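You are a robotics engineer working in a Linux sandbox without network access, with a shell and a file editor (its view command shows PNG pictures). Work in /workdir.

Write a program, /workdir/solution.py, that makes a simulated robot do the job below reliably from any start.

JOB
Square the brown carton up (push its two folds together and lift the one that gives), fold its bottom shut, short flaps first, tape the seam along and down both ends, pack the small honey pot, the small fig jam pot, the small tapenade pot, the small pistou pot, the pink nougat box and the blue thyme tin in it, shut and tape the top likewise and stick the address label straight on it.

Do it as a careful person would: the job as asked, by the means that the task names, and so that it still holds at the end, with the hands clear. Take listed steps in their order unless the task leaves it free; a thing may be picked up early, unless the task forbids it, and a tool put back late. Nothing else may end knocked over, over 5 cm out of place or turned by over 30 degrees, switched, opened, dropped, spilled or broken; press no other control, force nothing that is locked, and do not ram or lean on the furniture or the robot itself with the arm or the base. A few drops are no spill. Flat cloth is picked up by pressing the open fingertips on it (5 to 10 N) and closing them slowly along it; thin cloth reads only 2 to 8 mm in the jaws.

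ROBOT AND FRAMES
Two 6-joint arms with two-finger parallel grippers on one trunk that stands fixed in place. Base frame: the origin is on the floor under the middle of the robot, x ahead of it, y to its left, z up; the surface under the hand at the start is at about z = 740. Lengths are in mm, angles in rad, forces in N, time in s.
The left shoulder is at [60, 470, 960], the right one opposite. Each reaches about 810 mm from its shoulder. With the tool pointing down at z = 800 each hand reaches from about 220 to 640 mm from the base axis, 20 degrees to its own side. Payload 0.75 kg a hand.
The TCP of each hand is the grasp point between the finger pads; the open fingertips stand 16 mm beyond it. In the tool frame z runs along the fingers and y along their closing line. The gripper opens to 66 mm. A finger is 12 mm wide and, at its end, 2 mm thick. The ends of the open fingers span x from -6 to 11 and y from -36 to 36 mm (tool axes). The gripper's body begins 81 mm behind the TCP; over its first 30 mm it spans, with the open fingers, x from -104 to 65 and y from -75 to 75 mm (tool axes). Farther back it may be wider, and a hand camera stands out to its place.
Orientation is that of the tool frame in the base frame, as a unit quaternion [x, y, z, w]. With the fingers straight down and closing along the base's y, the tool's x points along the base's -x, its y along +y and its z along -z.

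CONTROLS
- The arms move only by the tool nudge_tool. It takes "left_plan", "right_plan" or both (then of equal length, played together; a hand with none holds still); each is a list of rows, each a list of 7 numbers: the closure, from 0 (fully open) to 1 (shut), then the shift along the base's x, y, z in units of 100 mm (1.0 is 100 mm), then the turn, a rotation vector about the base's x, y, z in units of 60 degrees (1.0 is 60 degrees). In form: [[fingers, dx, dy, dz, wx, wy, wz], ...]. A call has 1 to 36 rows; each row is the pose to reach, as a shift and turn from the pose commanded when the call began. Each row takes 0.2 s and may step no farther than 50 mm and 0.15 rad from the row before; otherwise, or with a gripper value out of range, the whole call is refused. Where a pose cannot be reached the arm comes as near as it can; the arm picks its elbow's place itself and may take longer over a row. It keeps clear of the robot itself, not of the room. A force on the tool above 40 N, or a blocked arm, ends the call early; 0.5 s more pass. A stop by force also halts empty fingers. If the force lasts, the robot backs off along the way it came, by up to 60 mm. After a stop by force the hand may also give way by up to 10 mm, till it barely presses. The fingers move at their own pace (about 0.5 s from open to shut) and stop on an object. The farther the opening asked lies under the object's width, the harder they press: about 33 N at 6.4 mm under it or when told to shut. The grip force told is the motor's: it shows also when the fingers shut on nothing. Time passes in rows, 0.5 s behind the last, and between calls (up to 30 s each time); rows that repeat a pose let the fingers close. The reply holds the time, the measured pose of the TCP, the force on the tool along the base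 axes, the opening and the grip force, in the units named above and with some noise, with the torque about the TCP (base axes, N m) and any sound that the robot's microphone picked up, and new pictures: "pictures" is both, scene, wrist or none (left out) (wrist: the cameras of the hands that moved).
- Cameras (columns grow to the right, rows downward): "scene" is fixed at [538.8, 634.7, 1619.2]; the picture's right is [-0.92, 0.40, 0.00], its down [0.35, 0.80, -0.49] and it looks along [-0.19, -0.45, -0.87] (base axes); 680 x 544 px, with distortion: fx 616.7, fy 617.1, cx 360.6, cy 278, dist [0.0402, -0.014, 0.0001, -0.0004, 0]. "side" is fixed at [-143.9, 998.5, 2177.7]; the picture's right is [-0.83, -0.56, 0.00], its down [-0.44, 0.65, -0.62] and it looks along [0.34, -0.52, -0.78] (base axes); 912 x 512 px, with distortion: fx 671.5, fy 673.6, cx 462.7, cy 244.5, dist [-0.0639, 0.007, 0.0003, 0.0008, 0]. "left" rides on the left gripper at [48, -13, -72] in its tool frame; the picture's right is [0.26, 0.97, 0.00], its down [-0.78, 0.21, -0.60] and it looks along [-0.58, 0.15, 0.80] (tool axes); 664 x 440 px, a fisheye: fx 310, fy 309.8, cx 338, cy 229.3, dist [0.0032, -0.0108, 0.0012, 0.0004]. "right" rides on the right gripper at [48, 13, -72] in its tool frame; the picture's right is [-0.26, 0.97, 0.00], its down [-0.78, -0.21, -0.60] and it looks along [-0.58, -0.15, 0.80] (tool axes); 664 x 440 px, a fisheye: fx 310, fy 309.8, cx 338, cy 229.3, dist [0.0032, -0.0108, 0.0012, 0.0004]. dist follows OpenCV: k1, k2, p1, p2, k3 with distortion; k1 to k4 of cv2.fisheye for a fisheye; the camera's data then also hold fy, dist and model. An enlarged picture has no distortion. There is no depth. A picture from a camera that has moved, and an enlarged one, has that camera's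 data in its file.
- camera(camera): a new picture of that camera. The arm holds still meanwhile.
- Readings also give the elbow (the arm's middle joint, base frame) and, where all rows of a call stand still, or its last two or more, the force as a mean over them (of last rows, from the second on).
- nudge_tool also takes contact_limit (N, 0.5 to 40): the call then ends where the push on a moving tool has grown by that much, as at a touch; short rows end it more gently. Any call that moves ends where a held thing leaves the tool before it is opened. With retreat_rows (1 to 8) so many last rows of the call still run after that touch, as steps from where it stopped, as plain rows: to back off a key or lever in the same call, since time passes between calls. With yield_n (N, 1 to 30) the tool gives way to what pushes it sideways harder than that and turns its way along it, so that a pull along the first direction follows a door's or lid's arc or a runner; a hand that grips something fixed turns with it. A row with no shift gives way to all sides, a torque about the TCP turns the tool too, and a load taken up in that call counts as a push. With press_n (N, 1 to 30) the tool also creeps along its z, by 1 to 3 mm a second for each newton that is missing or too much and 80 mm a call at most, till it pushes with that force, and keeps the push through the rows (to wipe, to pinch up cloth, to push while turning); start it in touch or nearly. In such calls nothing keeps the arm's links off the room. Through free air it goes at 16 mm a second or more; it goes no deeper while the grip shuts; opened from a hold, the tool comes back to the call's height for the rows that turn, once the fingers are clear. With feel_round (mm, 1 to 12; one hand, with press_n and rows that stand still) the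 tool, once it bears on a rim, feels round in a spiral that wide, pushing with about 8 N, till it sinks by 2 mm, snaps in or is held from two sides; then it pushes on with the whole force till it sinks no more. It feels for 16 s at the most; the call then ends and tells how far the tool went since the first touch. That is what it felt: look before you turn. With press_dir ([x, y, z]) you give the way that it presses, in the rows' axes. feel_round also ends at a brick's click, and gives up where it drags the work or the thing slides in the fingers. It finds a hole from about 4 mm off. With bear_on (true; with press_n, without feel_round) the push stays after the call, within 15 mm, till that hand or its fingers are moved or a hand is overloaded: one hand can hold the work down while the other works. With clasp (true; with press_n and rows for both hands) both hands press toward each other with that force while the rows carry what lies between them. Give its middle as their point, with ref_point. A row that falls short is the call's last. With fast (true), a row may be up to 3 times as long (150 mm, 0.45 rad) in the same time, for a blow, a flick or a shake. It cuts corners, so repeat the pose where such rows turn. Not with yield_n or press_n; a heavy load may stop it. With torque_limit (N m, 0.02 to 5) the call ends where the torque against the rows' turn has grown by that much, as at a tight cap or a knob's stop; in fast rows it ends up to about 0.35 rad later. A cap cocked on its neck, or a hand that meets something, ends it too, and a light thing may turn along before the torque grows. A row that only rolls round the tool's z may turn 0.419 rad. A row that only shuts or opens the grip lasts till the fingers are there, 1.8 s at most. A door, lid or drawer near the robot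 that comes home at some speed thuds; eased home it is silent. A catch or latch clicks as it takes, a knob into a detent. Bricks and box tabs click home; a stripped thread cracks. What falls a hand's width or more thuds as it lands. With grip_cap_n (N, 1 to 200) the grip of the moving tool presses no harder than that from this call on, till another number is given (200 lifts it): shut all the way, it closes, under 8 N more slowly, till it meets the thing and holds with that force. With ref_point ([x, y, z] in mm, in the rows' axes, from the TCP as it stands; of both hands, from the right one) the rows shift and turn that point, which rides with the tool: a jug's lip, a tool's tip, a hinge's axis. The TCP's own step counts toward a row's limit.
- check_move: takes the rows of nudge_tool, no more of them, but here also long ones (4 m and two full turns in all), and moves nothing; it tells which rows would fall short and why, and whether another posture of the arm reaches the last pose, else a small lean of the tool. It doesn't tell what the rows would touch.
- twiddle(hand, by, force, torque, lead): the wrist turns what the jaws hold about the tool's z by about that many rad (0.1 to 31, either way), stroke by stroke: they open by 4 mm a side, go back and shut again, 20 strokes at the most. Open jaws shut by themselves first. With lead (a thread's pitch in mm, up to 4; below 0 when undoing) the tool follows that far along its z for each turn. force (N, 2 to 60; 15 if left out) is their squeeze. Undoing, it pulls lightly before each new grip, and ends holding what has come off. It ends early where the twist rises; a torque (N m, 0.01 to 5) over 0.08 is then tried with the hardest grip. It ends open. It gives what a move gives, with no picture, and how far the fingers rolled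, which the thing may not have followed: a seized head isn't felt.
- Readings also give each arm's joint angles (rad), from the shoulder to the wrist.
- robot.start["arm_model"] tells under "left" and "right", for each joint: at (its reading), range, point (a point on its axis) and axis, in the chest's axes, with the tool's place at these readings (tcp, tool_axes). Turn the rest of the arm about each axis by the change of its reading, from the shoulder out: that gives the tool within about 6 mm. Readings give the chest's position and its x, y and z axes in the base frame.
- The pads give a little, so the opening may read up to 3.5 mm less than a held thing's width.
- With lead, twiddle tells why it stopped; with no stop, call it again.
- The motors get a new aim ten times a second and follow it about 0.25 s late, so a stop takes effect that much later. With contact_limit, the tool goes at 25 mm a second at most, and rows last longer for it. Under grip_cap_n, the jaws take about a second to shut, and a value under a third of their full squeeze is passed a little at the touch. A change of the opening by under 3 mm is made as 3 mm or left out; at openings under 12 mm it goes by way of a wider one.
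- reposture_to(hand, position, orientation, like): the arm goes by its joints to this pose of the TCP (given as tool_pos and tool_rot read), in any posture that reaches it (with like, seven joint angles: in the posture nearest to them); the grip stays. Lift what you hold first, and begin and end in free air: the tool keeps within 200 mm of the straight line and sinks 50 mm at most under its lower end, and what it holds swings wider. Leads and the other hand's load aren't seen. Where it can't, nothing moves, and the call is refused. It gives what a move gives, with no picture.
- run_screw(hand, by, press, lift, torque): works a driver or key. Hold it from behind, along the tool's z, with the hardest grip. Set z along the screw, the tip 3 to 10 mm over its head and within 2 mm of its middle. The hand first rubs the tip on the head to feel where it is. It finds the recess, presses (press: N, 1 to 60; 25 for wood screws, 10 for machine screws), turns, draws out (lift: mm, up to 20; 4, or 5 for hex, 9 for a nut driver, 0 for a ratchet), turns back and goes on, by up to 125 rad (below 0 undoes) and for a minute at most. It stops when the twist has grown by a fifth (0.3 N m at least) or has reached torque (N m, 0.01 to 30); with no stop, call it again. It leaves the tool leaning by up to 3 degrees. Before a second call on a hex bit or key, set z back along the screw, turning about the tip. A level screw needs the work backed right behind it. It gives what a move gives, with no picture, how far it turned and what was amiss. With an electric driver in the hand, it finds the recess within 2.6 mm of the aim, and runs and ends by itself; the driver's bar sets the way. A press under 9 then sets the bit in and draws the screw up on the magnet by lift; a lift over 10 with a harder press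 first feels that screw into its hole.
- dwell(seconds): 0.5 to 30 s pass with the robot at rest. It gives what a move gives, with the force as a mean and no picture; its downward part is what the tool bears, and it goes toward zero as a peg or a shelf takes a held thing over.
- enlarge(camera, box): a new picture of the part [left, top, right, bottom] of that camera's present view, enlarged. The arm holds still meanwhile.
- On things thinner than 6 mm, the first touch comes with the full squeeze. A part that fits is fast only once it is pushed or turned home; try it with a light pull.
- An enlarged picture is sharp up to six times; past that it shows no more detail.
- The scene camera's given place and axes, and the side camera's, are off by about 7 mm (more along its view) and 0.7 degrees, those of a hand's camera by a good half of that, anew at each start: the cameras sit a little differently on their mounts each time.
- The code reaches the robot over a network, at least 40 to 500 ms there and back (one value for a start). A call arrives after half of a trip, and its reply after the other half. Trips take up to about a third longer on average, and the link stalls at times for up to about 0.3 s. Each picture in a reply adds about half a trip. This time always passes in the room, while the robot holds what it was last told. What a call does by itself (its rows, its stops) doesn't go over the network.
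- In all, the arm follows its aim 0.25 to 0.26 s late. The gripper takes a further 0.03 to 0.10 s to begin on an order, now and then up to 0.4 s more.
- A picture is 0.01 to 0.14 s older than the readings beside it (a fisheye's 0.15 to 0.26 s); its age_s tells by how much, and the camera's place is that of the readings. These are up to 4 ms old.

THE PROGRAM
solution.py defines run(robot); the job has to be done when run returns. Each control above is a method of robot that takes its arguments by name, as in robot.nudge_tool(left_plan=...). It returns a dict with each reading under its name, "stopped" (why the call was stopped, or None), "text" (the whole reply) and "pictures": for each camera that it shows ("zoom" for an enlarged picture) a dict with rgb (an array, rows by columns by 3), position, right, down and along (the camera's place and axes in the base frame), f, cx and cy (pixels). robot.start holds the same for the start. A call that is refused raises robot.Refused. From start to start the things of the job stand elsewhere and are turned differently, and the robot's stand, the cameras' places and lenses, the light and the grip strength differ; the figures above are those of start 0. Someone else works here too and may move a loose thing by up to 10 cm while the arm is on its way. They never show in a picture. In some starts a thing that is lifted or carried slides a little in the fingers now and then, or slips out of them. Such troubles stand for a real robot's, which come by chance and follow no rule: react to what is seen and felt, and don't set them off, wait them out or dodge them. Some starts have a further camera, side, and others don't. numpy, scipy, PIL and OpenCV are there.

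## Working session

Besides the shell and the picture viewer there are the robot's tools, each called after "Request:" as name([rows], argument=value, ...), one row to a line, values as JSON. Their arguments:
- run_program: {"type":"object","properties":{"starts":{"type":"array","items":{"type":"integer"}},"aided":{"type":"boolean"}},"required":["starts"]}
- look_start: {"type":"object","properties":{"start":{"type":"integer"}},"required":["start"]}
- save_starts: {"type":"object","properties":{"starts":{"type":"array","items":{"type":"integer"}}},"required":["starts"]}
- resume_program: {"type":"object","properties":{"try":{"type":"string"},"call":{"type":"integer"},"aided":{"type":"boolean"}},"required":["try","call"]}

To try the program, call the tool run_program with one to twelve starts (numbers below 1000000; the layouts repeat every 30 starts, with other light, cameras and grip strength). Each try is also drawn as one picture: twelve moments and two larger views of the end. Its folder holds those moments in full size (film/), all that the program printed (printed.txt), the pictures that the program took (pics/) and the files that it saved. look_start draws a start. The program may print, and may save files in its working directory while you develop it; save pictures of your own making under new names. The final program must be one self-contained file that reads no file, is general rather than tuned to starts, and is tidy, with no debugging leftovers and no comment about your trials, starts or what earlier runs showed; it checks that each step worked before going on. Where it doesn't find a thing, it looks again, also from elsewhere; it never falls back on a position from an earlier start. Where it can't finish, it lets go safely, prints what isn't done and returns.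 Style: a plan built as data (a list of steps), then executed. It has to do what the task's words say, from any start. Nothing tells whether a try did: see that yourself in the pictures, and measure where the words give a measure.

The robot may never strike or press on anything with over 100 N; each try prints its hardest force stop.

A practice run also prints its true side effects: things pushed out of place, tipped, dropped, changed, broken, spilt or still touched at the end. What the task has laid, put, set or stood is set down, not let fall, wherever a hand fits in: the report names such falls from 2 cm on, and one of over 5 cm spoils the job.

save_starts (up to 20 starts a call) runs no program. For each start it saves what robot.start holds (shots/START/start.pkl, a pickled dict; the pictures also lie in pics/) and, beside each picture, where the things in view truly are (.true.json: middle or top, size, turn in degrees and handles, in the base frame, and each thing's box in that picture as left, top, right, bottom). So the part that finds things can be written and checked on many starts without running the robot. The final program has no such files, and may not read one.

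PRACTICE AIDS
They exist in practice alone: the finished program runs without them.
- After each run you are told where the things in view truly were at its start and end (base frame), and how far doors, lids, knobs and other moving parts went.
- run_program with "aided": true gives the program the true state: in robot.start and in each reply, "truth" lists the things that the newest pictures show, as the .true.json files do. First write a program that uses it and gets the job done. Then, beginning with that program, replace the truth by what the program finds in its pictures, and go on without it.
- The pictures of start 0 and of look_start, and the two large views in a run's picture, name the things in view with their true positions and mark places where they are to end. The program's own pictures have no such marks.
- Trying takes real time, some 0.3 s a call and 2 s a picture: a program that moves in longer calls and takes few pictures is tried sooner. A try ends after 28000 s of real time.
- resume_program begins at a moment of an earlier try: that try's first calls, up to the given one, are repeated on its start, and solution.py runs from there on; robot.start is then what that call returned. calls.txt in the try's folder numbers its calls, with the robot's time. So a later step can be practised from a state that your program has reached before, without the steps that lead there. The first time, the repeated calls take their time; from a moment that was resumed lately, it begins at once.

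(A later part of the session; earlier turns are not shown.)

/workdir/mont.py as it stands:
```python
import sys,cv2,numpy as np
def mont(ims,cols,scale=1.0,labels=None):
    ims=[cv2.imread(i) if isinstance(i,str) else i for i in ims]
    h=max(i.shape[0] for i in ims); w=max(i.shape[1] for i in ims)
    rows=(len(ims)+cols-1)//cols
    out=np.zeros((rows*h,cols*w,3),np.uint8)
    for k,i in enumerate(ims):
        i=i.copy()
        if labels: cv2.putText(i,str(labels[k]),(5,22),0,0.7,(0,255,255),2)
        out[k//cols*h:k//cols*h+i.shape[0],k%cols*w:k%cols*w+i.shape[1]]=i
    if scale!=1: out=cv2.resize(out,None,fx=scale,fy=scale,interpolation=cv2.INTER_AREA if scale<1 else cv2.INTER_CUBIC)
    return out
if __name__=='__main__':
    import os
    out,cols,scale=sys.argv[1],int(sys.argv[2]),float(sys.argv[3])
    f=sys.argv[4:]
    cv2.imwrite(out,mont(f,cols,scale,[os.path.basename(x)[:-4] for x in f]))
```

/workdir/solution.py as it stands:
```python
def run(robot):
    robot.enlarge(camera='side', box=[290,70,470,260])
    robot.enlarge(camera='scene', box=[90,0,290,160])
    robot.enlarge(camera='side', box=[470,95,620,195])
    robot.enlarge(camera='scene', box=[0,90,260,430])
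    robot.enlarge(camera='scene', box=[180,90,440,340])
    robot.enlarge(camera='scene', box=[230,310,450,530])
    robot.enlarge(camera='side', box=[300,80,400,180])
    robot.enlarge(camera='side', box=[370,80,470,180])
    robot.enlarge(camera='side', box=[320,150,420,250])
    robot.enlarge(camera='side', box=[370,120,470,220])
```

View /workdir/v/a.png

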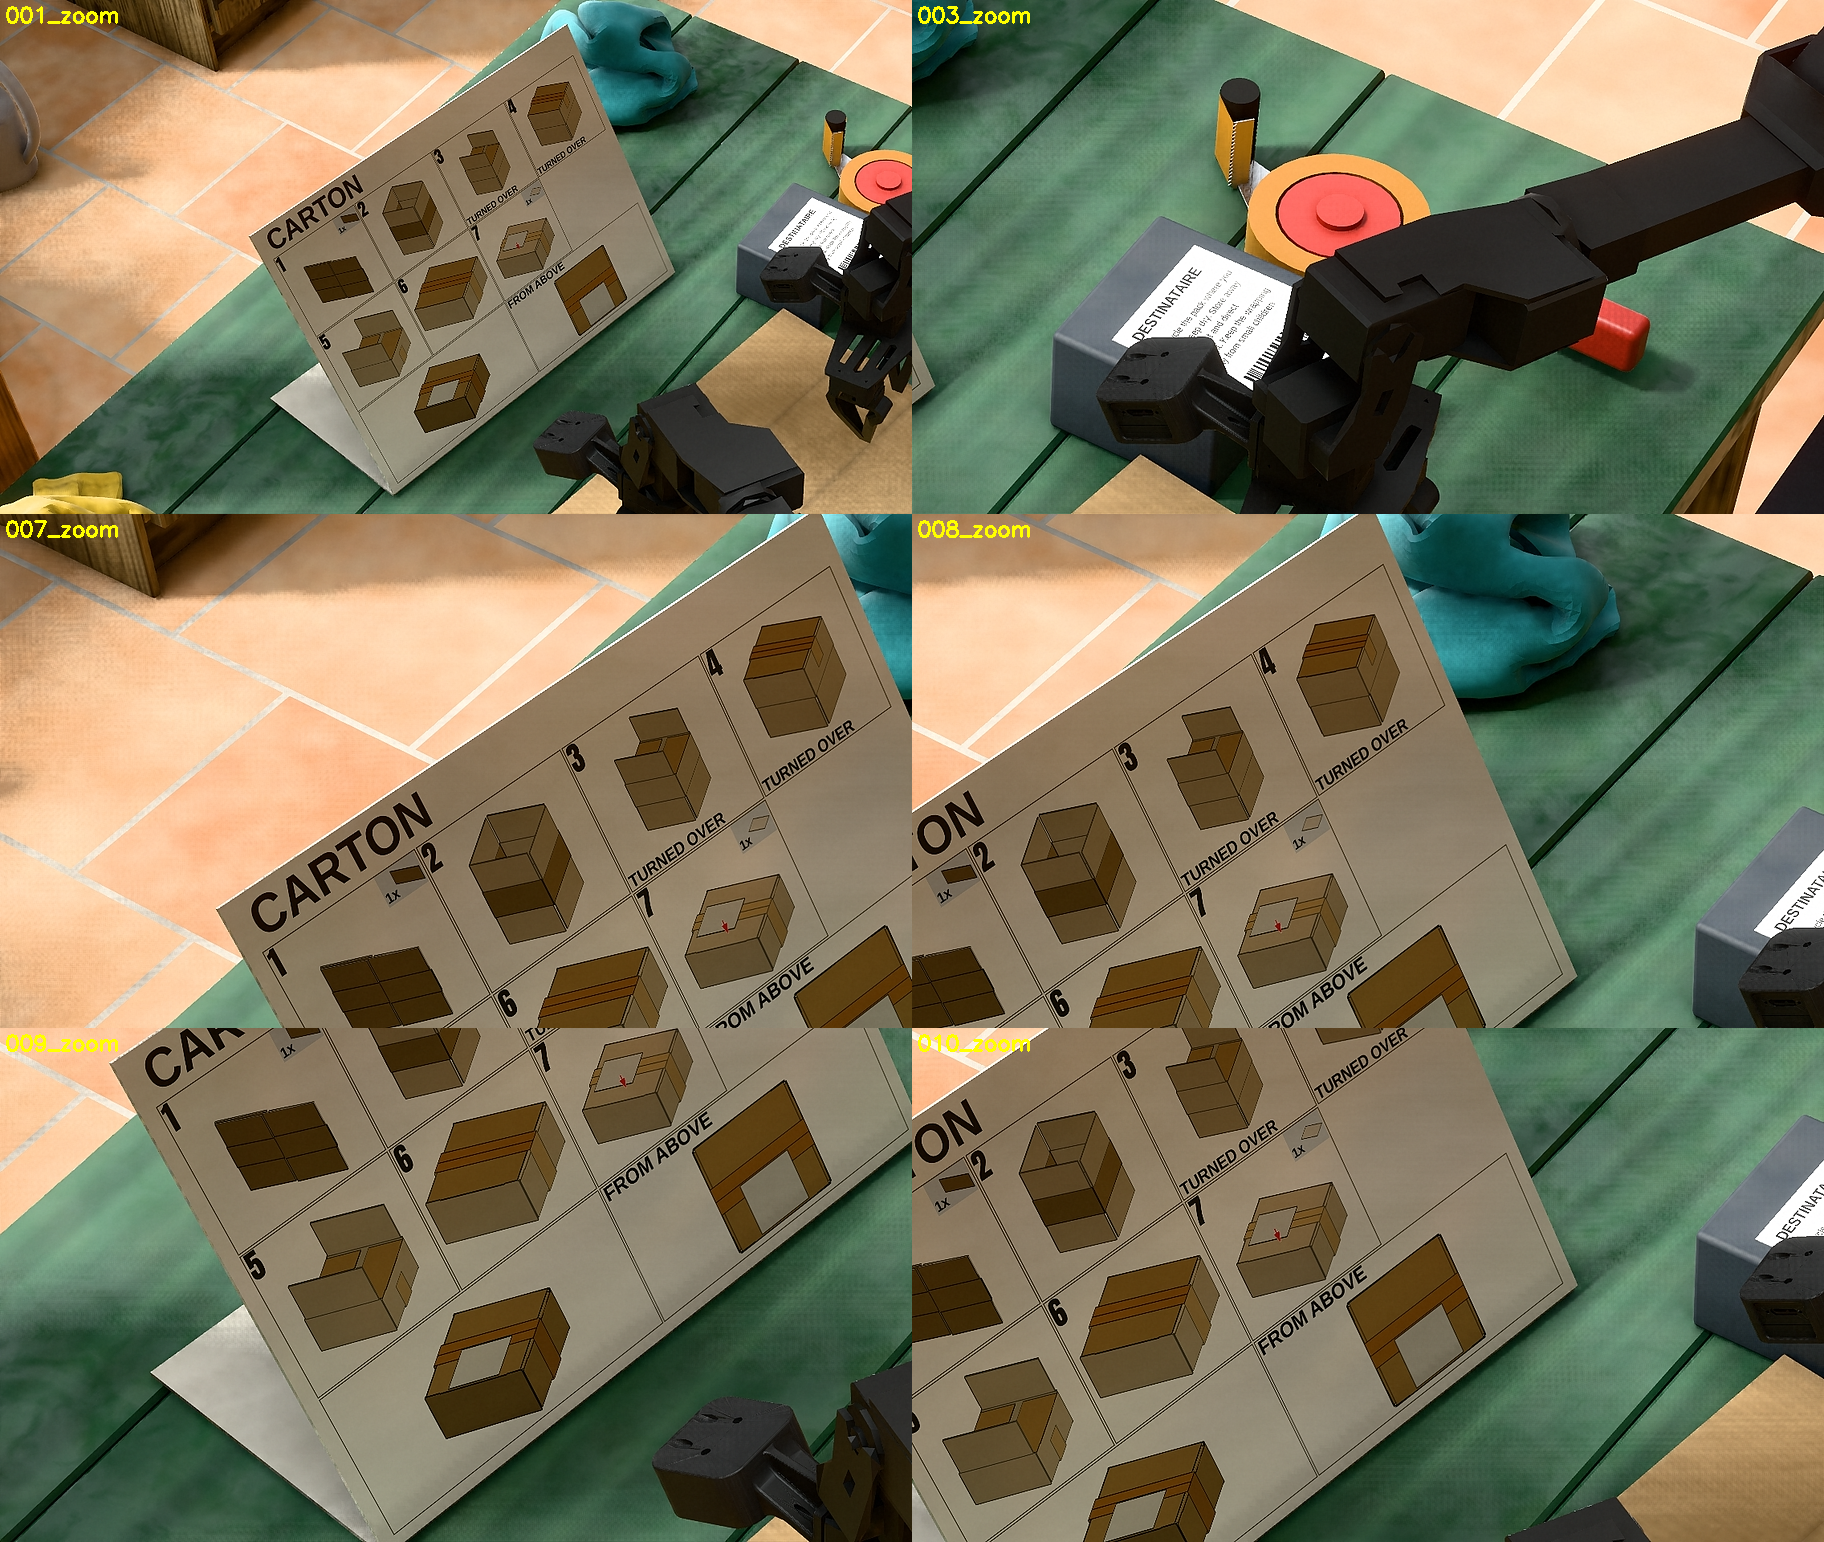

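View /workdir/v/b.png

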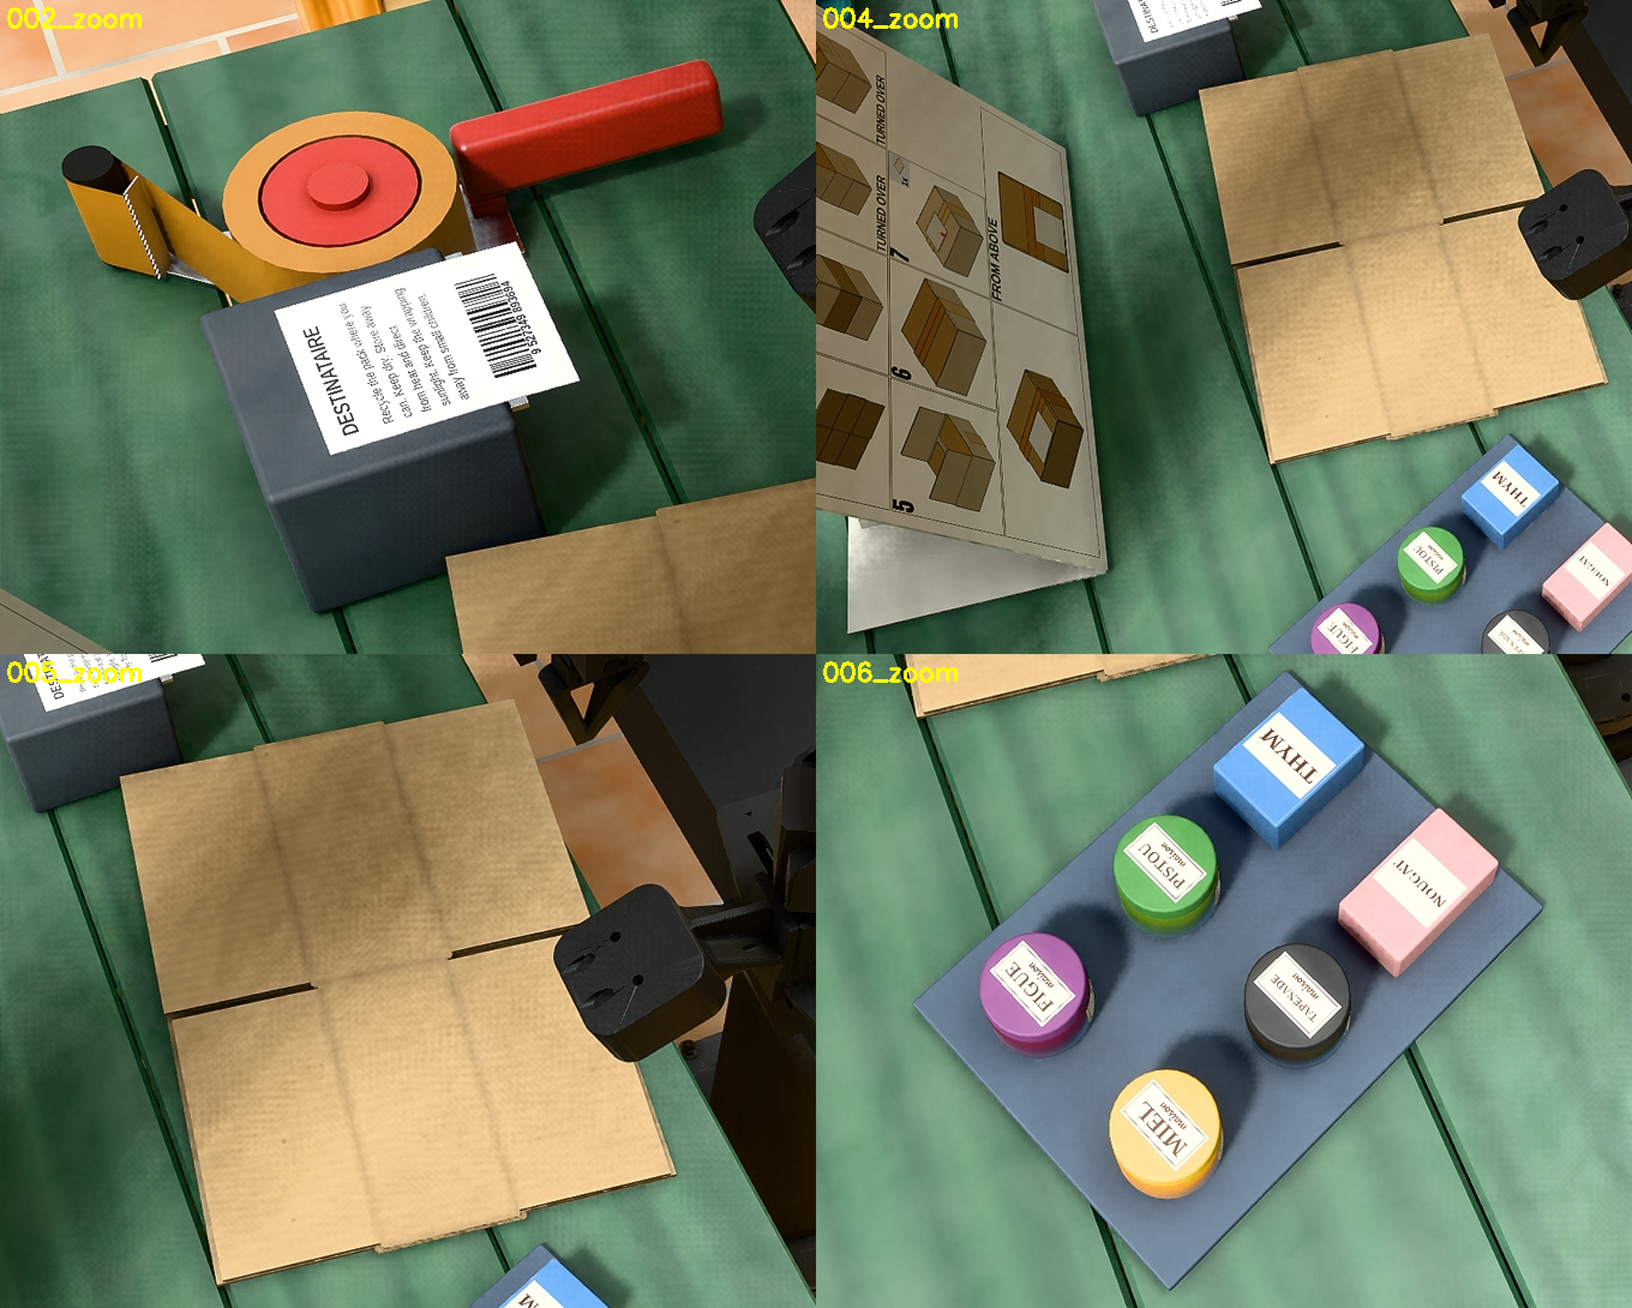

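View /workdir/runs/003_start0/film.png

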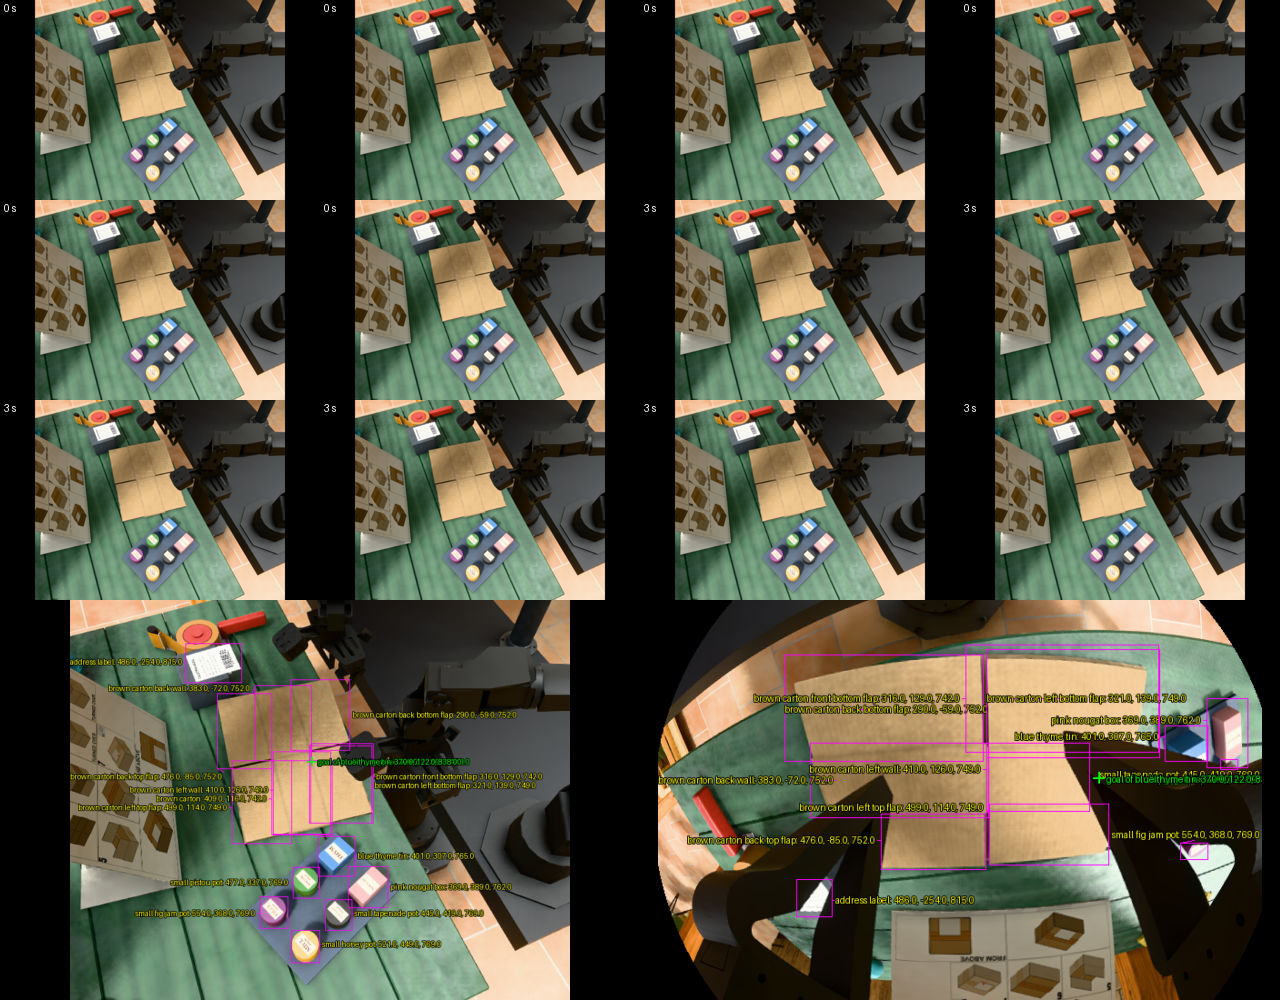

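```bash
cd /workdir; mkdir -p src exp; cat > src/base0.py <<'E'
import numpy as np, cv2, pickle, json
from scipy.spatial.transform import Rotation as Rot
np.set_printoptions(precision=1, suppress=True, linewidth=200)
SIDES = ('left', 'right')
def V(*a): return np.array(a, float)
def unit(v): v=np.asarray(v,float); return v/np.linalg.norm(v)
def rot(axis, deg): return Rot.from_rotvec(unit(axis)*np.radians(deg)).as_matrix()
def rotvec(R): return Rot.from_matrix(R).as_rotvec()
X,Y,Z=np.eye(3)
def frame(z, y):
    z=unit(z); y=unit(np.asarray(y,float)-z*np.dot(z,y)); return np.column_stack([np.cross(y,z),y,z])
DOWN=frame(-Z,Y)
def Ry(a): c,s=np.cos(a),np.sin(a); return np.array([[c,0,s],[0,1,0],[-s,0,c]])
def Rz(a): c,s=np.cos(a),np.sin(a); return np.array([[c,-s,0],[s,c,0],[0,0,1]])
SH={'left':V(60,470,960),'right':V(60,-470,960)}
SG={'left':-1,'right':1}
LIM=np.array([[-3.054,3.054],[-1.815,1.2217],[0.035,3.106],[-3.054,3.054],[-1.8326,2.199],[-3.054,3.054]])
def fk(side,q):
    s=SG[side]; R=Rz(s*q[0])@Ry(q[1]); p=SH[side]+R@V(59.55,0,300)
    R=R@Ry(q[2]); p=p+R@V(0,0,300); R=R@Rz(s*q[3])@Ry(q[4])@Rz(s*q[5])
    return p+R@V(0,0,199.7),R
def ik(side,p,R,flip=False):
    s=SG[side]; w=p-199.7*R[:,2]-SH[side]; az=np.arctan2(w[1],w[0]); r=np.hypot(w[0],w[1]); d=np.linalg.norm(w)
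    a=np.hypot(59.55,300); b=300; off=np.arctan2(59.55,300)
    c=(d*d-a*a-b*b)/(2*a*b)
    if abs(c)>1: return None
    e=np.arccos(c); q2=np.arctan2(r,w[2])-np.arctan2(b*np.sin(e),a+b*np.cos(e))-off; q3=e+off
    M=(Rz(az)@Ry(q2+q3)).T@R
    q5=np.arccos(np.clip(M[2,2],-1,1)); q4=np.arctan2(M[1,2],M[0,2]); q6=np.arctan2(M[2,1],-M[2,0])
    if flip: q5=-q5; q4=(q4+2*np.pi)%(2*np.pi)-np.pi; q6=(q6+2*np.pi)%(2*np.pi)-np.pi
    return V(s*az,q2,q3,s*q4,q5,s*q6)
class Rig:
    def __init__(s,robot,cmd=None,grip=None):
        s.robot=robot; s.last=dict(robot.start); s.n=0
        s.cmd=cmd or {h:s.pose(h) for h in SIDES}
        s.grip=grip or {h:0.0 for h in SIDES}
    def pose(s,h): return V(*s.last[h+'_tool_pos']),Rot.from_quat(s.last[h+'_tool_rot']).as_matrix()
    def force(s,h): return V(*s.last[h+'_ft_force'])
    def q(s,h): return np.delete(V(*s.last[h+'_joint angles']),2)
    def call(s,name,**k):
        r=getattr(s.robot,name)(**k); s.n+=1; s.last.update(r); return r
    def move(s,left=None,right=None,step=30,turn=0.12,hold=0,quiet=False,**opt):
        """waypoints (p,R[,grip]); both lists of the same length"""
        ways={h:(w if isinstance(w,list) else [w]) for h,w in (('left',left),('right',right)) if w is not None}
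        rows={h:[] for h in ways}; cur={h:(*s.cmd[h],s.grip[h]) for h in ways}
        for k in range(max(len(w) for w in ways.values())):
            tg={}
            for h,w in ways.items():
                t=w[min(k,len(w)-1)]
                tg[h]=(cur[h][0] if t[0] is None else V(*t[0]),cur[h][1] if t[1] is None else t[1],t[2] if len(t)>2 else cur[h][2])
            n=max(1,int(np.ceil(max(max(np.linalg.norm(tg[h][0]-cur[h][0])/step,np.linalg.norm(rotvec(tg[h][1]@cur[h][1].T))/turn) for h in ways))))
            for h in ways:
                w=rotvec(tg[h][1]@cur[h][1].T)
                for i in range(1,n+1): rows[h].append((cur[h][0]+(tg[h][0]-cur[h][0])*i/n,Rot.from_rotvec(w*i/n).as_matrix()@cur[h][1],tg[h][2]))
            cur=tg
        for h in ways: rows[h]+=[rows[h][-1]]*hold
        N=len(next(iter(rows.values())))
        for a in range(0,N,36):
            plan={h+'_plan':[[float(g),*((p-s.cmd[h][0])/100).tolist(),*(rotvec(R@s.cmd[h][1].T)/np.radians(60)).tolist()] for p,R,g in rows[h][a:a+36]] for h in ways}
            r=s.call('nudge_tool',**plan,**opt)
            for h in ways: p,R,g=rows[h][a:a+36][-1]; s.cmd[h]=(p,R); s.grip[h]=g
            if not quiet:
                for h in ways:
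                    p,R=s.pose(h)
                    print(f'#{s.n} t={r["clock"]:.1f} {h} cmd',s.cmd[h][0],'err',p-s.cmd[h][0],np.degrees(rotvec(R@s.cmd[h][1].T)),'F',s.force(h),'gap',r[h+'_finger_gap'],r[h+'_grasp_force'])
            extra=[l for l in r['text'].split('\n') if not l.startswith(('clock','left_','right_','chest'))]
            if extra: print('   ',extra)
            if r['stopped']:
                print('   STOPPED',r['stopped'])
                for h in ways: s.cmd[h]=s.pose(h)
                break
        return r
    def cam(s,c): return s.call('camera',camera=c)['pictures'][c]
    def zoom(s,c,box): return s.call('enlarge',camera=c,box=[int(b) for b in box])['pictures']['zoom']
    def truth(s): return {t['name']:t for t in (s.last['truth']['things'] if isinstance(s.last['truth'],dict) else s.last['truth'])}
def project(pic,P):
    d=np.atleast_2d(P)-V(*pic['position']); c=d@np.array([pic['right'],pic['down'],pic['along']]).T
    k=pic.get('dist'); 
    if pic.get('model')=='fisheye':
        r=np.hypot(c[:,0],c[:,1]); t=np.arctan2(r,c[:,2]); t2=t*t; m=t*(1+t2*(k[0]+t2*(k[1]+t2*(k[2]+t2*k[3]))))/np.maximum(r,1e-9); x,y=c[:,0]*m,c[:,1]*m
    else:
        x,y=c[:,0]/c[:,2],c[:,1]/c[:,2]
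        if k is not None:
            r2=x*x+y*y; m=1+r2*(k[0]+r2*(k[1]+r2*k[4])); x,y=x*m+2*k[2]*x*y+k[3]*(r2+2*x*x),y*m+k[2]*(r2+2*y*y)+2*k[3]*x*y
    return np.column_stack([pic['f']*x+pic['cx'],pic.get('fy',pic['f'])*y+pic['cy']])
E
python3 - <<'E'
exec(open('src/base0.py').read())
for i in (0,1,5):
  s=pickle.load(open(f'shots/{i}/start.pkl','rb'))
  print(s['chest position'],s['chest axes'], s['pictures']['left'].keys())
  for h in SIDES:
    q=np.delete(V(*s['arm_model'][h]['at']),2); p,R=fk(h,q)
    print(h,q,p-V(0,0,960)-s['arm_model'][h]['tcp'],np.abs(R.T-np.array(s['arm_model'][h]['tool_axes'])).max(), 1000*(ik(h,p,R)-q), s[h+'_tool_pos'])
E
cat > exp/e1.py <<'E'
def run(robot):
    g=Rig(robot)
    print(robot.start.keys())
    r=g.move(right=(V(380,-380,960),DOWN),pictures='wrist'); print(r['text']); print(r.keys())
    g.zoom('right',[180,60,500,300])
    g.move(right=(V(450,-380,900),DOWN),pictures='wrist')
    g.zoom('right',[180,60,500,300])
    g.move(right=(V(550,-400,900),DOWN),pictures='wrist')
    g.zoom('right',[180,20,500,260])
    g.move(right=(V(550,-400,900),rot(Y,25)@DOWN),pictures='wrist')
    g.zoom('right',[180,60,500,300])
    g.move(right=[(V(500,-500,950),DOWN),(V(480,-500,860),rot(Z,90)@DOWN)],pictures='wrist')
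    g.zoom('right',[180,100,500,340])
    r=g.call('dwell',seconds=1); print(r['text'])
    g.move(left=(V(400,200,950),DOWN),pictures='both')
    g.move(left=(V(450,50,900),DOWN),pictures='wrist')
    print(robot.check_move(left_plan=[[0,0,-2,0,0,0,0]])['text'])
E
cat > mk.sh <<'E'
#!/bin/bash
cd /workdir; cat src/base0.py "$@" > solution.py
E
chmod +x mk.sh; ./mk.sh exp/e1.py
```

```text
[0.1, -0.1, 960.1] [[1.0, -0.0004, 0.0], [0.0004, 1.0, 0.0], [0.0, 0.0, 1.0]] dict_keys(['position', 'right', 'down', 'along', 'f', 'cx', 'cy', 'fy', 'dist', 'model', 'age_s', 'rgb'])
left [ 0.5 -0.3  2.  -0.   1.5  0.5] [-0.1 -0.   0. ] 0.0008990246838765006 [ 0. -0.  0.  0. -0.  0.] [291.5, 348.0, 1035.2]
right [1.1 0.8 0.7 0.  1.7 1.1] [-0.1 -0.1 -0. ] 0.0008793128508164608 [ 0.  0. -0. -0.  0.  0.] [284.6, 30.6, 960.3]
[0.1, 0.0, 960.0] [[1.0, -0.0004, 0.0], [0.0004, 1.0, 0.0], [0.0, 0.0, 1.0]] dict_keys(['position', 'right', 'down', 'along', 'f', 'cx', 'cy', 'fy', 'dist', 'model', 'age_s', 'rgb'])
left [ 0.2 -0.3  2.1  0.   1.4  0.1] [-0.1 -0.   0. ] 0.0007948436965797036 [ 0.  0. -0. -0.  0.  0.] [322.5, 430.2, 1004.7]
right [1.  0.8 0.6 0.  1.7 1. ] [-0.1  0.   0.1] 0.0008450059965117961 [ 0.  0. -0.  0.  0.  0.] [350.7, -1.5, 959.7]
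[-0.2, -0.2, 959.9] [[1.0, -0.0004, 0.0], [0.0004, 1.0, 0.0], [0.0, 0.0, 1.0]] dict_keys(['position', 'right', 'down', 'along', 'f', 'cx', 'cy', 'fy', 'dist', 'model', 'age_s', 'rgb'])
left [-0.  -0.3  2.   0.   1.5 -0. ] [-0.2 -0.1  0. ] 0.000962360478537063 [ 0. -0.  0.  0. -0.  0.] [321.7, 480.7, 1030.0]
right [1.1 0.8 0.6 0.  1.8 1.1] [-0.1  0.   0. ] 0.0008814174947220036 [-0.  0.  0.  0. -0. -0.] [285.3, 24.1, 984.6]
```

Request:
run_program(starts=[3], aided=true)

```text
start 3: the program ran to its end; ended at 25 s after 14 calls; force stops 0; side effects: none; picture: runs/004_start3/film.png
truly, at the start (base frame, mm): brown carton middle [440.0, 125.0, 742.0], turned -90.0 degrees; small honey pot middle [395.0, 328.0, 769.0], turned -179.0 degrees; brown carton inside top [400.0, 125.0, 838.0], turned -90.0 degrees; small fig jam pot middle [307.0, 326.0, 769.0], turned -179.0 degrees; small tapenade pot middle [393.0, 410.0, 769.0], turned -179.0 degrees; small pistou pot middle [305.0, 408.0, 769.0], turned -179.0 degrees; pink nougat box middle [392.0, 492.0, 762.0], turned -179.0 degrees; blue thyme tin middle [304.0, 490.0, 765.0], turned -179.0 degrees; address label middle [492.0, -265.0, 815.0], turned -90.0 degrees; brown carton back bottom flap middle [346.0, -65.0, 752.0], turned to 0.0 degrees (shut 90.0, open 0.0); brown carton back wall middle [440.0, -65.0, 752.0], turned to 178.0 degrees (shut 90.0, open 0.0); brown carton left bottom flap middle [350.0, 135.0, 749.0], turned to 0.0 degrees (shut 90.0, open 0.0); brown carton front bottom flap middle [346.0, 125.0, 742.0], turned to 0.0 degrees (shut 90.0, open 0.0); brown carton left wall middle [440.0, 135.0, 749.0], turned to 2.0 degrees (shut 90.0, open 0.0); preserves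 board middle [349.0, 409.0, 744.0], turned -179.0 degrees; brown carton back top flap middle [534.0, -65.0, 752.0], turned to 0.0 degrees (shut 90.0, open 0.0)
truly, at the end (base frame, mm): brown carton middle [440.0, 125.0, 742.0], turned -90.0 degrees; small honey pot middle [395.0, 328.0, 769.0], turned -179.0 degrees; brown carton inside top [400.0, 125.0, 838.0], turned -90.0 degrees; small fig jam pot middle [307.0, 326.0, 769.0], turned -179.0 degrees; small tapenade pot middle [393.0, 410.0, 769.0], turned -179.0 degrees; small pistou pot middle [305.0, 408.0, 769.0], turned -179.0 degrees; pink nougat box middle [392.0, 492.0, 762.0], turned -179.0 degrees; blue thyme tin middle [304.0, 490.0, 765.0], turned -179.0 degrees; address label middle [492.0, -265.0, 815.0], turned -90.0 degrees; red tape gun middle [440.0, -400.0, 769.0], turned 0.0 degrees; brown carton left wall middle [440.0, 135.0, 749.0], turned to 2.0 degrees (shut 90.0, open 0.0); brown carton back wall middle [440.0, -65.0, 752.0], turned to 178.0 degrees (shut 90.0, open 0.0); brown carton left top flap middle [530.0, 135.0, 749.0], turned to 0.0 degrees (shut 90.0, open 0.0); brown carton front top flap middle [534.0, 125.0, 742.0], turned to 0.0 degrees (shut 90.0, open 0.0); brown carton left bottom flap middle [350.0, 135.0, 749.0], turned to 0.0 degrees (shut 90.0, open 0.0); brown carton right wall middle [440.0, -75.0, 745.0], turned to 2.0 degrees (shut 90.0, open 0.0)
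truly, parts that move: brown carton back bottom flap turns from 90 (shut) to 0 (open) degrees: 0 at the start, 0 to 0 on the way, 0 at the end; brown carton back wall turns from 90 (shut) to 0 (open) degrees: 178 at the start, 178 to 178 on the way, 178 at the end; brown carton left bottom flap turns from 90 (shut) to 0 (open) degrees: 0 at the start, 0 to 0 on the way, 0 at the end; brown carton front bottom flap turns from 90 (shut) to 0 (open) degrees: 0 at the start, 0 to 0 on the way, 0 at the end; brown carton left wall turns from 90 (shut) to 0 (open) degrees: 2 at the start, 2 to 2 on the way, 2 at the end; brown carton back top flap turns from 90 (shut) to 0 (open) degrees: 0 at the start, 0 to 0 on the way, 0 at the end; brown carton right bottom flap turns from 90 (shut) to 0 (open) degrees: -0 at the start, -0 to -0 on the way, -0 at the end; brown carton right wall turns from 90 (shut) to 0 (open) degrees: 2 at the start, 2 to 2 on the way, 2 at the end
.0], [0.0, 1.0, 0.0], [0.0, 0.0, 1.0]]
dict_keys(['stopped', 'text', 'clock', 'left_tool_pos', 'left_tool_rot', 'left_ft_force', 'left_ft_torque', 'left_finger_gap', 'left_grasp_force', 'left_joint angles', 'left_elbow', 'right_tool_pos', 'right_tool_rot', 'right_ft_force', 'right_ft_torque', 'right_finger_gap', 'right_grasp_force', 'right_joint angles', 'right_elbow', "right joints allow a turn about the tool's z of", 'chest position', 'chest axes', 'truth', 'pictures'])
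#3 t=6.0 right cmd [ 450. -380.  900.] err [-7.2  1.8  7.6] [1.  0.3 0. ] F [-8.3 -1.3 -0.4] gap 66.0 0.0
    ["right joints allow a turn about the tool's z of: [2.793, -3.142]"]
#5 t=8.5 right cmd [ 550. -400.  900.] err [-4.3  3.   6.3] [ 1.3  0.3 -0.2] F [-9.8 -1.6 -1.2] gap 66.0 0.1
    ["right joints allow a turn about the tool's z of: [2.793, -3.142]"]
#7 t=10.9 right cmd [ 550. -400.  900.] err [-2.9  3.1  5. ] [ 1.   0.1 -0.1] F [-16.9  -2.    0. ] gap 66.0 0.1
    ["right joints allow a turn about the tool's z of: [2.793, -3.142]"]
#9 t=16.4 right cmd [ 480. -500.  860.] err [ 0.5 -0.4 10.8] [ 0.9  2.2 -0.6] F [-1.9  0.6  1.3] gap 66.0 0.0
    ["right joints allow a turn about the tool's z of: [4.712, -1.396]"]
clock: 19.1
left_tool_pos: [339.3, 449.4, 1017.1]
left_tool_rot: [0.001, 1.0, 0.002, -0.008]
left_ft_force: [-0.1, -0.2, 0.3]
left_mean force: [0.2, 0.32, 0.19]
left_ft_torque: [-0.02, 0.04, -0.02]
left_finger_gap: 66.0
left_grasp_force: 0.1
left_joint angles: [0.075, -0.237, 0.0, 1.972, -0.002, 1.426, 0.073]
left_elbow: [46.9, 471.0, 1266.2]
right_tool_pos: [480.2, -499.7, 869.1]
right_tool_rot: [-0.705, 0.709, 0.02, -0.007]
right_ft_force: [4.2, -0.2, 2.1]
right_mean force: [-0.12, -0.23, 2.03]
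right_ft_torque: [-0.05, 0.07, -0.07]
right_finger_gap: 66.0
right_grasp_force: 0.2
right_joint angles: [-0.077, 0.386, 0.0, 1.698, 0.014, 1.1, -1.649]
right_elbow: [226.9, -483.1, 1215.9]
chest position: [-0.1, -0.1, 960.0]
chest axes: [[1.0, 0.0, 0.0], [0.0, 1.0, 0.0], [0.0, 0.0, 1.0]]
#12 t=21.8 left cmd [400. 200. 950.] err [-2.3  4.2 -3. ] [ 0.5  0.5 -0.1] F [-6.9  5.5 -2.6] gap 66.0 0.1
    ["left joints allow a turn about the tool's z of: [3.665, -2.269]"]
#13 t=24.2 left cmd [450.  50. 900.] err [-3.  5. -8.] [ 0.9  0.5 -0.1] F [-11.8  12.1  -1.3] gap 66.0 0.1
    ["left joints allow a turn about the tool's z of: [3.84, -2.094]"]
left hand would fall short: row 1 (row 1: the arm is stretched; short by 175.0 mm and 0.0 rad; no clear posture reaches the last pose from here)
```

```bash
cd /workdir; R=runs/004_start3; head -c 2500 $R/printed.txt; ls $R/pics/*.png; P=$R/pics; python3 mont.py v/a.png 3 1 $P/00[1-9]_*.png $P/010*.png $P/012_left.png $P/013_left.png
```

```text
dict_keys(['stopped', 'text', 'clock', 'left_tool_pos', 'left_tool_rot', 'left_ft_force', 'left_ft_torque', 'left_finger_gap', 'left_grasp_force', 'left_joint angles', 'left_elbow', 'right_tool_pos', 'right_tool_rot', 'right_ft_force', 'right_ft_torque', 'right_finger_gap', 'right_grasp_force', 'right_joint angles', 'right_elbow', 'chest position', 'chest axes', 'truth', 'pictures', 'arm_model'])
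#1 t=3.5 right cmd [ 380. -380.  960.] err [0.1 2.4 8.7] [ 0.9  0.3 -0.2] F [8.1 1.9 0.8] gap 66.0 0.0
    ["right joints allow a turn about the tool's z of: [2.793, -3.316]"]
clock: 3.5
left_tool_pos: [339.1, 449.5, 1017.0]
left_tool_rot: [0.001, 1.0, 0.002, -0.009]
left_ft_force: [0.2, -0.6, -0.3]
left_ft_torque: [-0.02, 0.1, -0.02]
left_finger_gap: 66.0
left_grasp_force: 0.0
left_joint angles: [0.075, -0.237, 0.0, 1.972, -0.002, 1.426, 0.072]
left_elbow: [46.9, 471.0, 1266.2]
right_tool_pos: [380.1, -377.6, 968.7]
right_tool_rot: [0.002, 1.0, 0.008, -0.003]
right_ft_force: [8.1, 1.9, 0.8]
right_ft_torque: [-0.02, 0.0, -0.07]
right_finger_gap: 66.0
right_grasp_force: 0.0
right_joint angles: [0.271, -0.037, 0.0, 1.925, 0.017, 1.255, 0.267]
right_elbow: [106.9, -457.0, 1262.0]
right joints allow a turn about the tool's z of: [2.793, -3.316]
chest position: [-0.1, -0.1, 960.0]
chest axes: [[1.0, 0.0, 0.0], [0.0, 1.0, 0.0], [0.0, 0.0, 1.0]]
dict_keys(['stopped', 'text', 'clock', 'left_tool_pos', 'left_tool_rot', 'left_ft_force', 'left_ft_torque', 'left_finger_gap', 'left_grasp_force', 'left_joint angles', 'left_elbow', 'right_tool_pos', 'right_tool_rot', 'right_ft_force', 'right_ft_torque', 'right_finger_gap', 'right_grasp_force', 'right_joint angles', 'right_elbow', "right joints allow a turn about the tool's z of", 'chest position', 'chest axes', 'truth', 'pictures'])
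#3 t=6.0 right cmd [ 450. -380.  900.] err [-7.2  1.8  7.6] [1.  0.3 0. ] F [-8.3 -1.3 -0.4] gap 66.0 0.0
    ["right joints allow a turn about the tool's z of: [2.793, -3.142]"]
#5 t=8.5 right cmd [ 550. -400.  900.] err [-4.3  3.   6.3] [ 1.3  0.3 -0.2] F [-9.8 -1.6 -1.2] gap 66.0 0.1
    ["right joints allow a turn about the tool's z of: [2.793, -3.142]"]
#7 t=10.9 right cmd [ 550. -400.  900.] err [-2.9  3.1  5. ] [ 1.   0.1 -0.1] F [-16.9  -2.    0. ] gap 66.0 0.1
    ["right joints allow a turn about the tool's z of: [2.793, -3.142]"]
#9 t=16.4 right cmd [ 480. -500.  860.] err [ 0.5 -0.4 10.8] [ 0.9  2.2 -0.6] F [-1.9  0.6  1.3] gap 66.0 0.0
    ["right joints allow a turn about the tool's z oruns/004_start3/pics/000_left.png
runs/004_start3/pics/000_right.png
runs/004_start3/pics/000_scene.png
runs/004_start3/pics/000_side.png
runs/004_start3/pics/001_right.png
runs/004_start3/pics/002_zoom.png
runs/004_start3/pics/003_right.png
runs/004_start3/pics/005_zoom.png
runs/004_start3/pics/006_right.png
runs/004_start3/pics/007_zoom.png
runs/004_start3/pics/008_right.png
runs/004_start3/pics/009_zoom.png
runs/004_start3/pics/011_right.png
runs/004_start3/pics/012_zoom.png
runs/004_start3/pics/015_left.png
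runs/004_start3/pics/015_scene.png
runs/004_start3/pics/016_left.png[ WARN:0@0.081] global loadsave.cpp:275 findDecoder imread_('runs/004_start3/pics/010*.png'): can't open/read file: check file path/integrity
[ WARN:0@0.081] global loadsave.cpp:275 findDecoder imread_('runs/004_start3/pics/012_left.png'): can't open/read file: check file path/integrity
[ WARN:0@0.081] global loadsave.cpp:275 findDecoder imread_('runs/004_start3/pics/013_left.png'): can't open/read file: check file path/integrity
Traceback (most recent call last):
  File "/workdir/mont.py", line 17, in <module>
    cv2.imwrite(out,mont(f,cols,scale,[os.path.basename(x)[:-4] for x in f]))
                    ~~~~^^^^^^^^^^^^^^^^^^^^^^^^^^^^^^^^^^^^^^^^^^^^^^^^^^^^
  File "/workdir/mont.py", line 4, in mont
    h=max(i.shape[0] for i in ims); w=max(i.shape[1] for i in ims)
  File "/workdir/mont.py", line 4, in <genexpr>
    h=max(i.shape[0] for i in ims); w=max(i.shape[1] for i in ims)
          ^^^^^^^
AttributeError: 'NoneType' object has no attribute 'shape'
```

View /workdir/v/a.png

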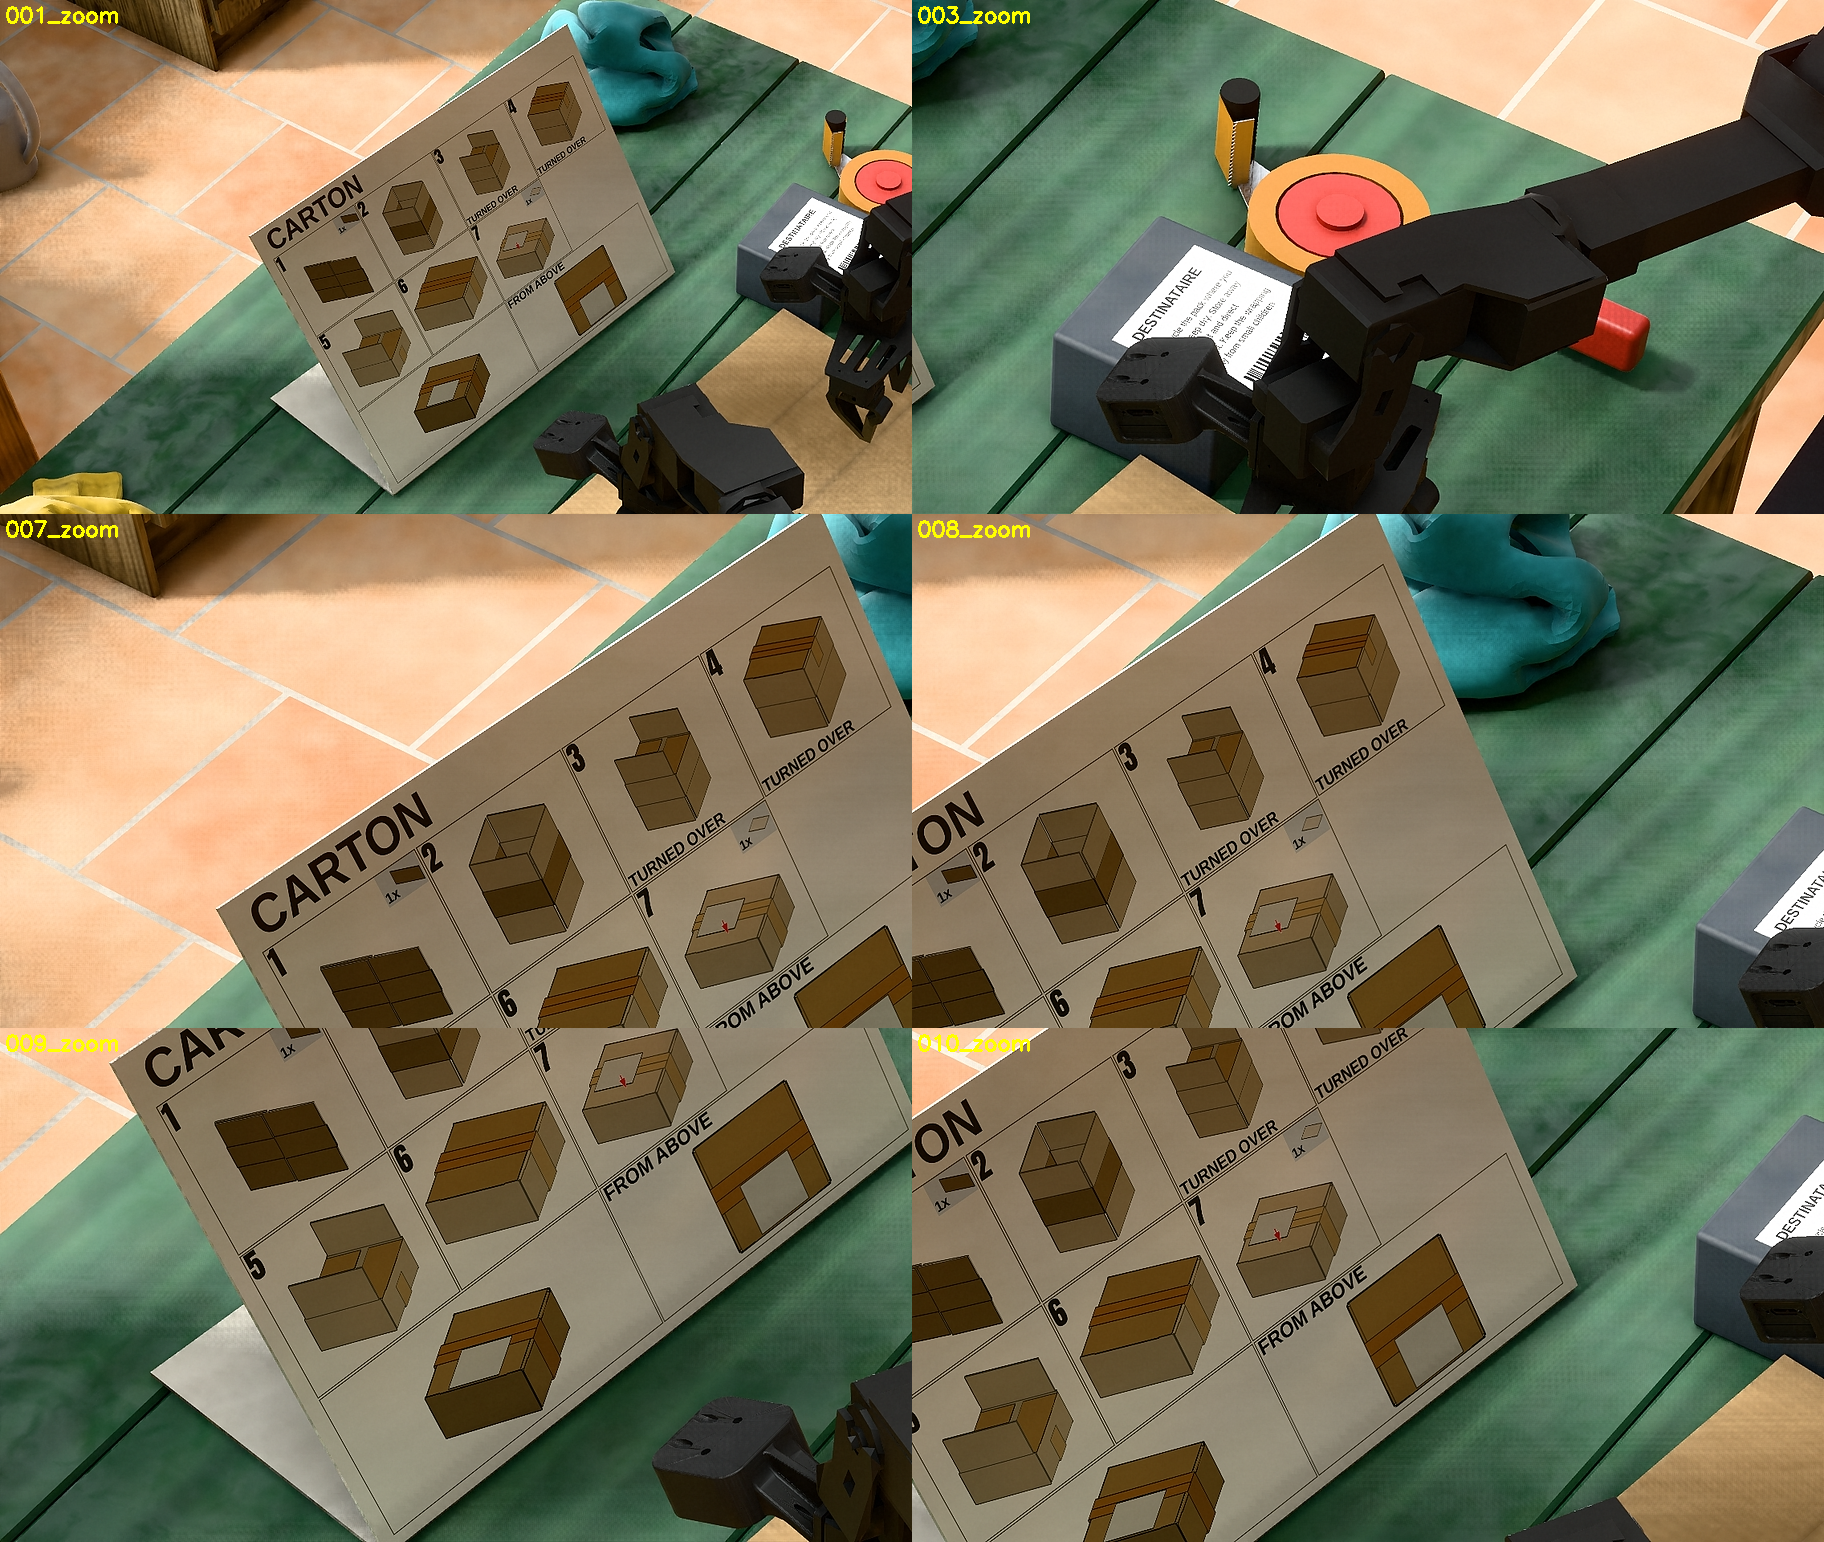

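```bash
cd /workdir; cat > mv.py <<'E'
# usage: mv.py RUN(last|number) cols scale pattern...   -> v/a.png
import sys,glob,os,cv2
from mont import mont
run=sys.argv[1]
d=sorted(glob.glob('runs/*'),key=lambda x:int(os.path.basename(x).split('_')[0]))
d=d[-1] if run=='last' else [x for x in d if int(os.path.basename(x).split('_')[0])==int(run)][0]
f=[]
for p in sys.argv[4:]:
    f+=sorted(glob.glob(f'{d}/pics/{p}.png'))+sorted(glob.glob(f'{d}/{p}.png'))+sorted(glob.glob(f'{d}/{p}.jpg'))
if os.path.exists('v/a.png'): os.remove('v/a.png')
m=mont(f,int(sys.argv[2]),float(sys.argv[3]),[os.path.basename(x)[:-4] for x in f]); cv2.imwrite('v/a.png',m); print(d,len(f),m.shape)
E
python3 mv.py last 3 0.9 '00[1-9]_*' '01[12]_*' '01[56]_left'
```

```text
runs/004_start3 12 (2390, 1793, 3)
```

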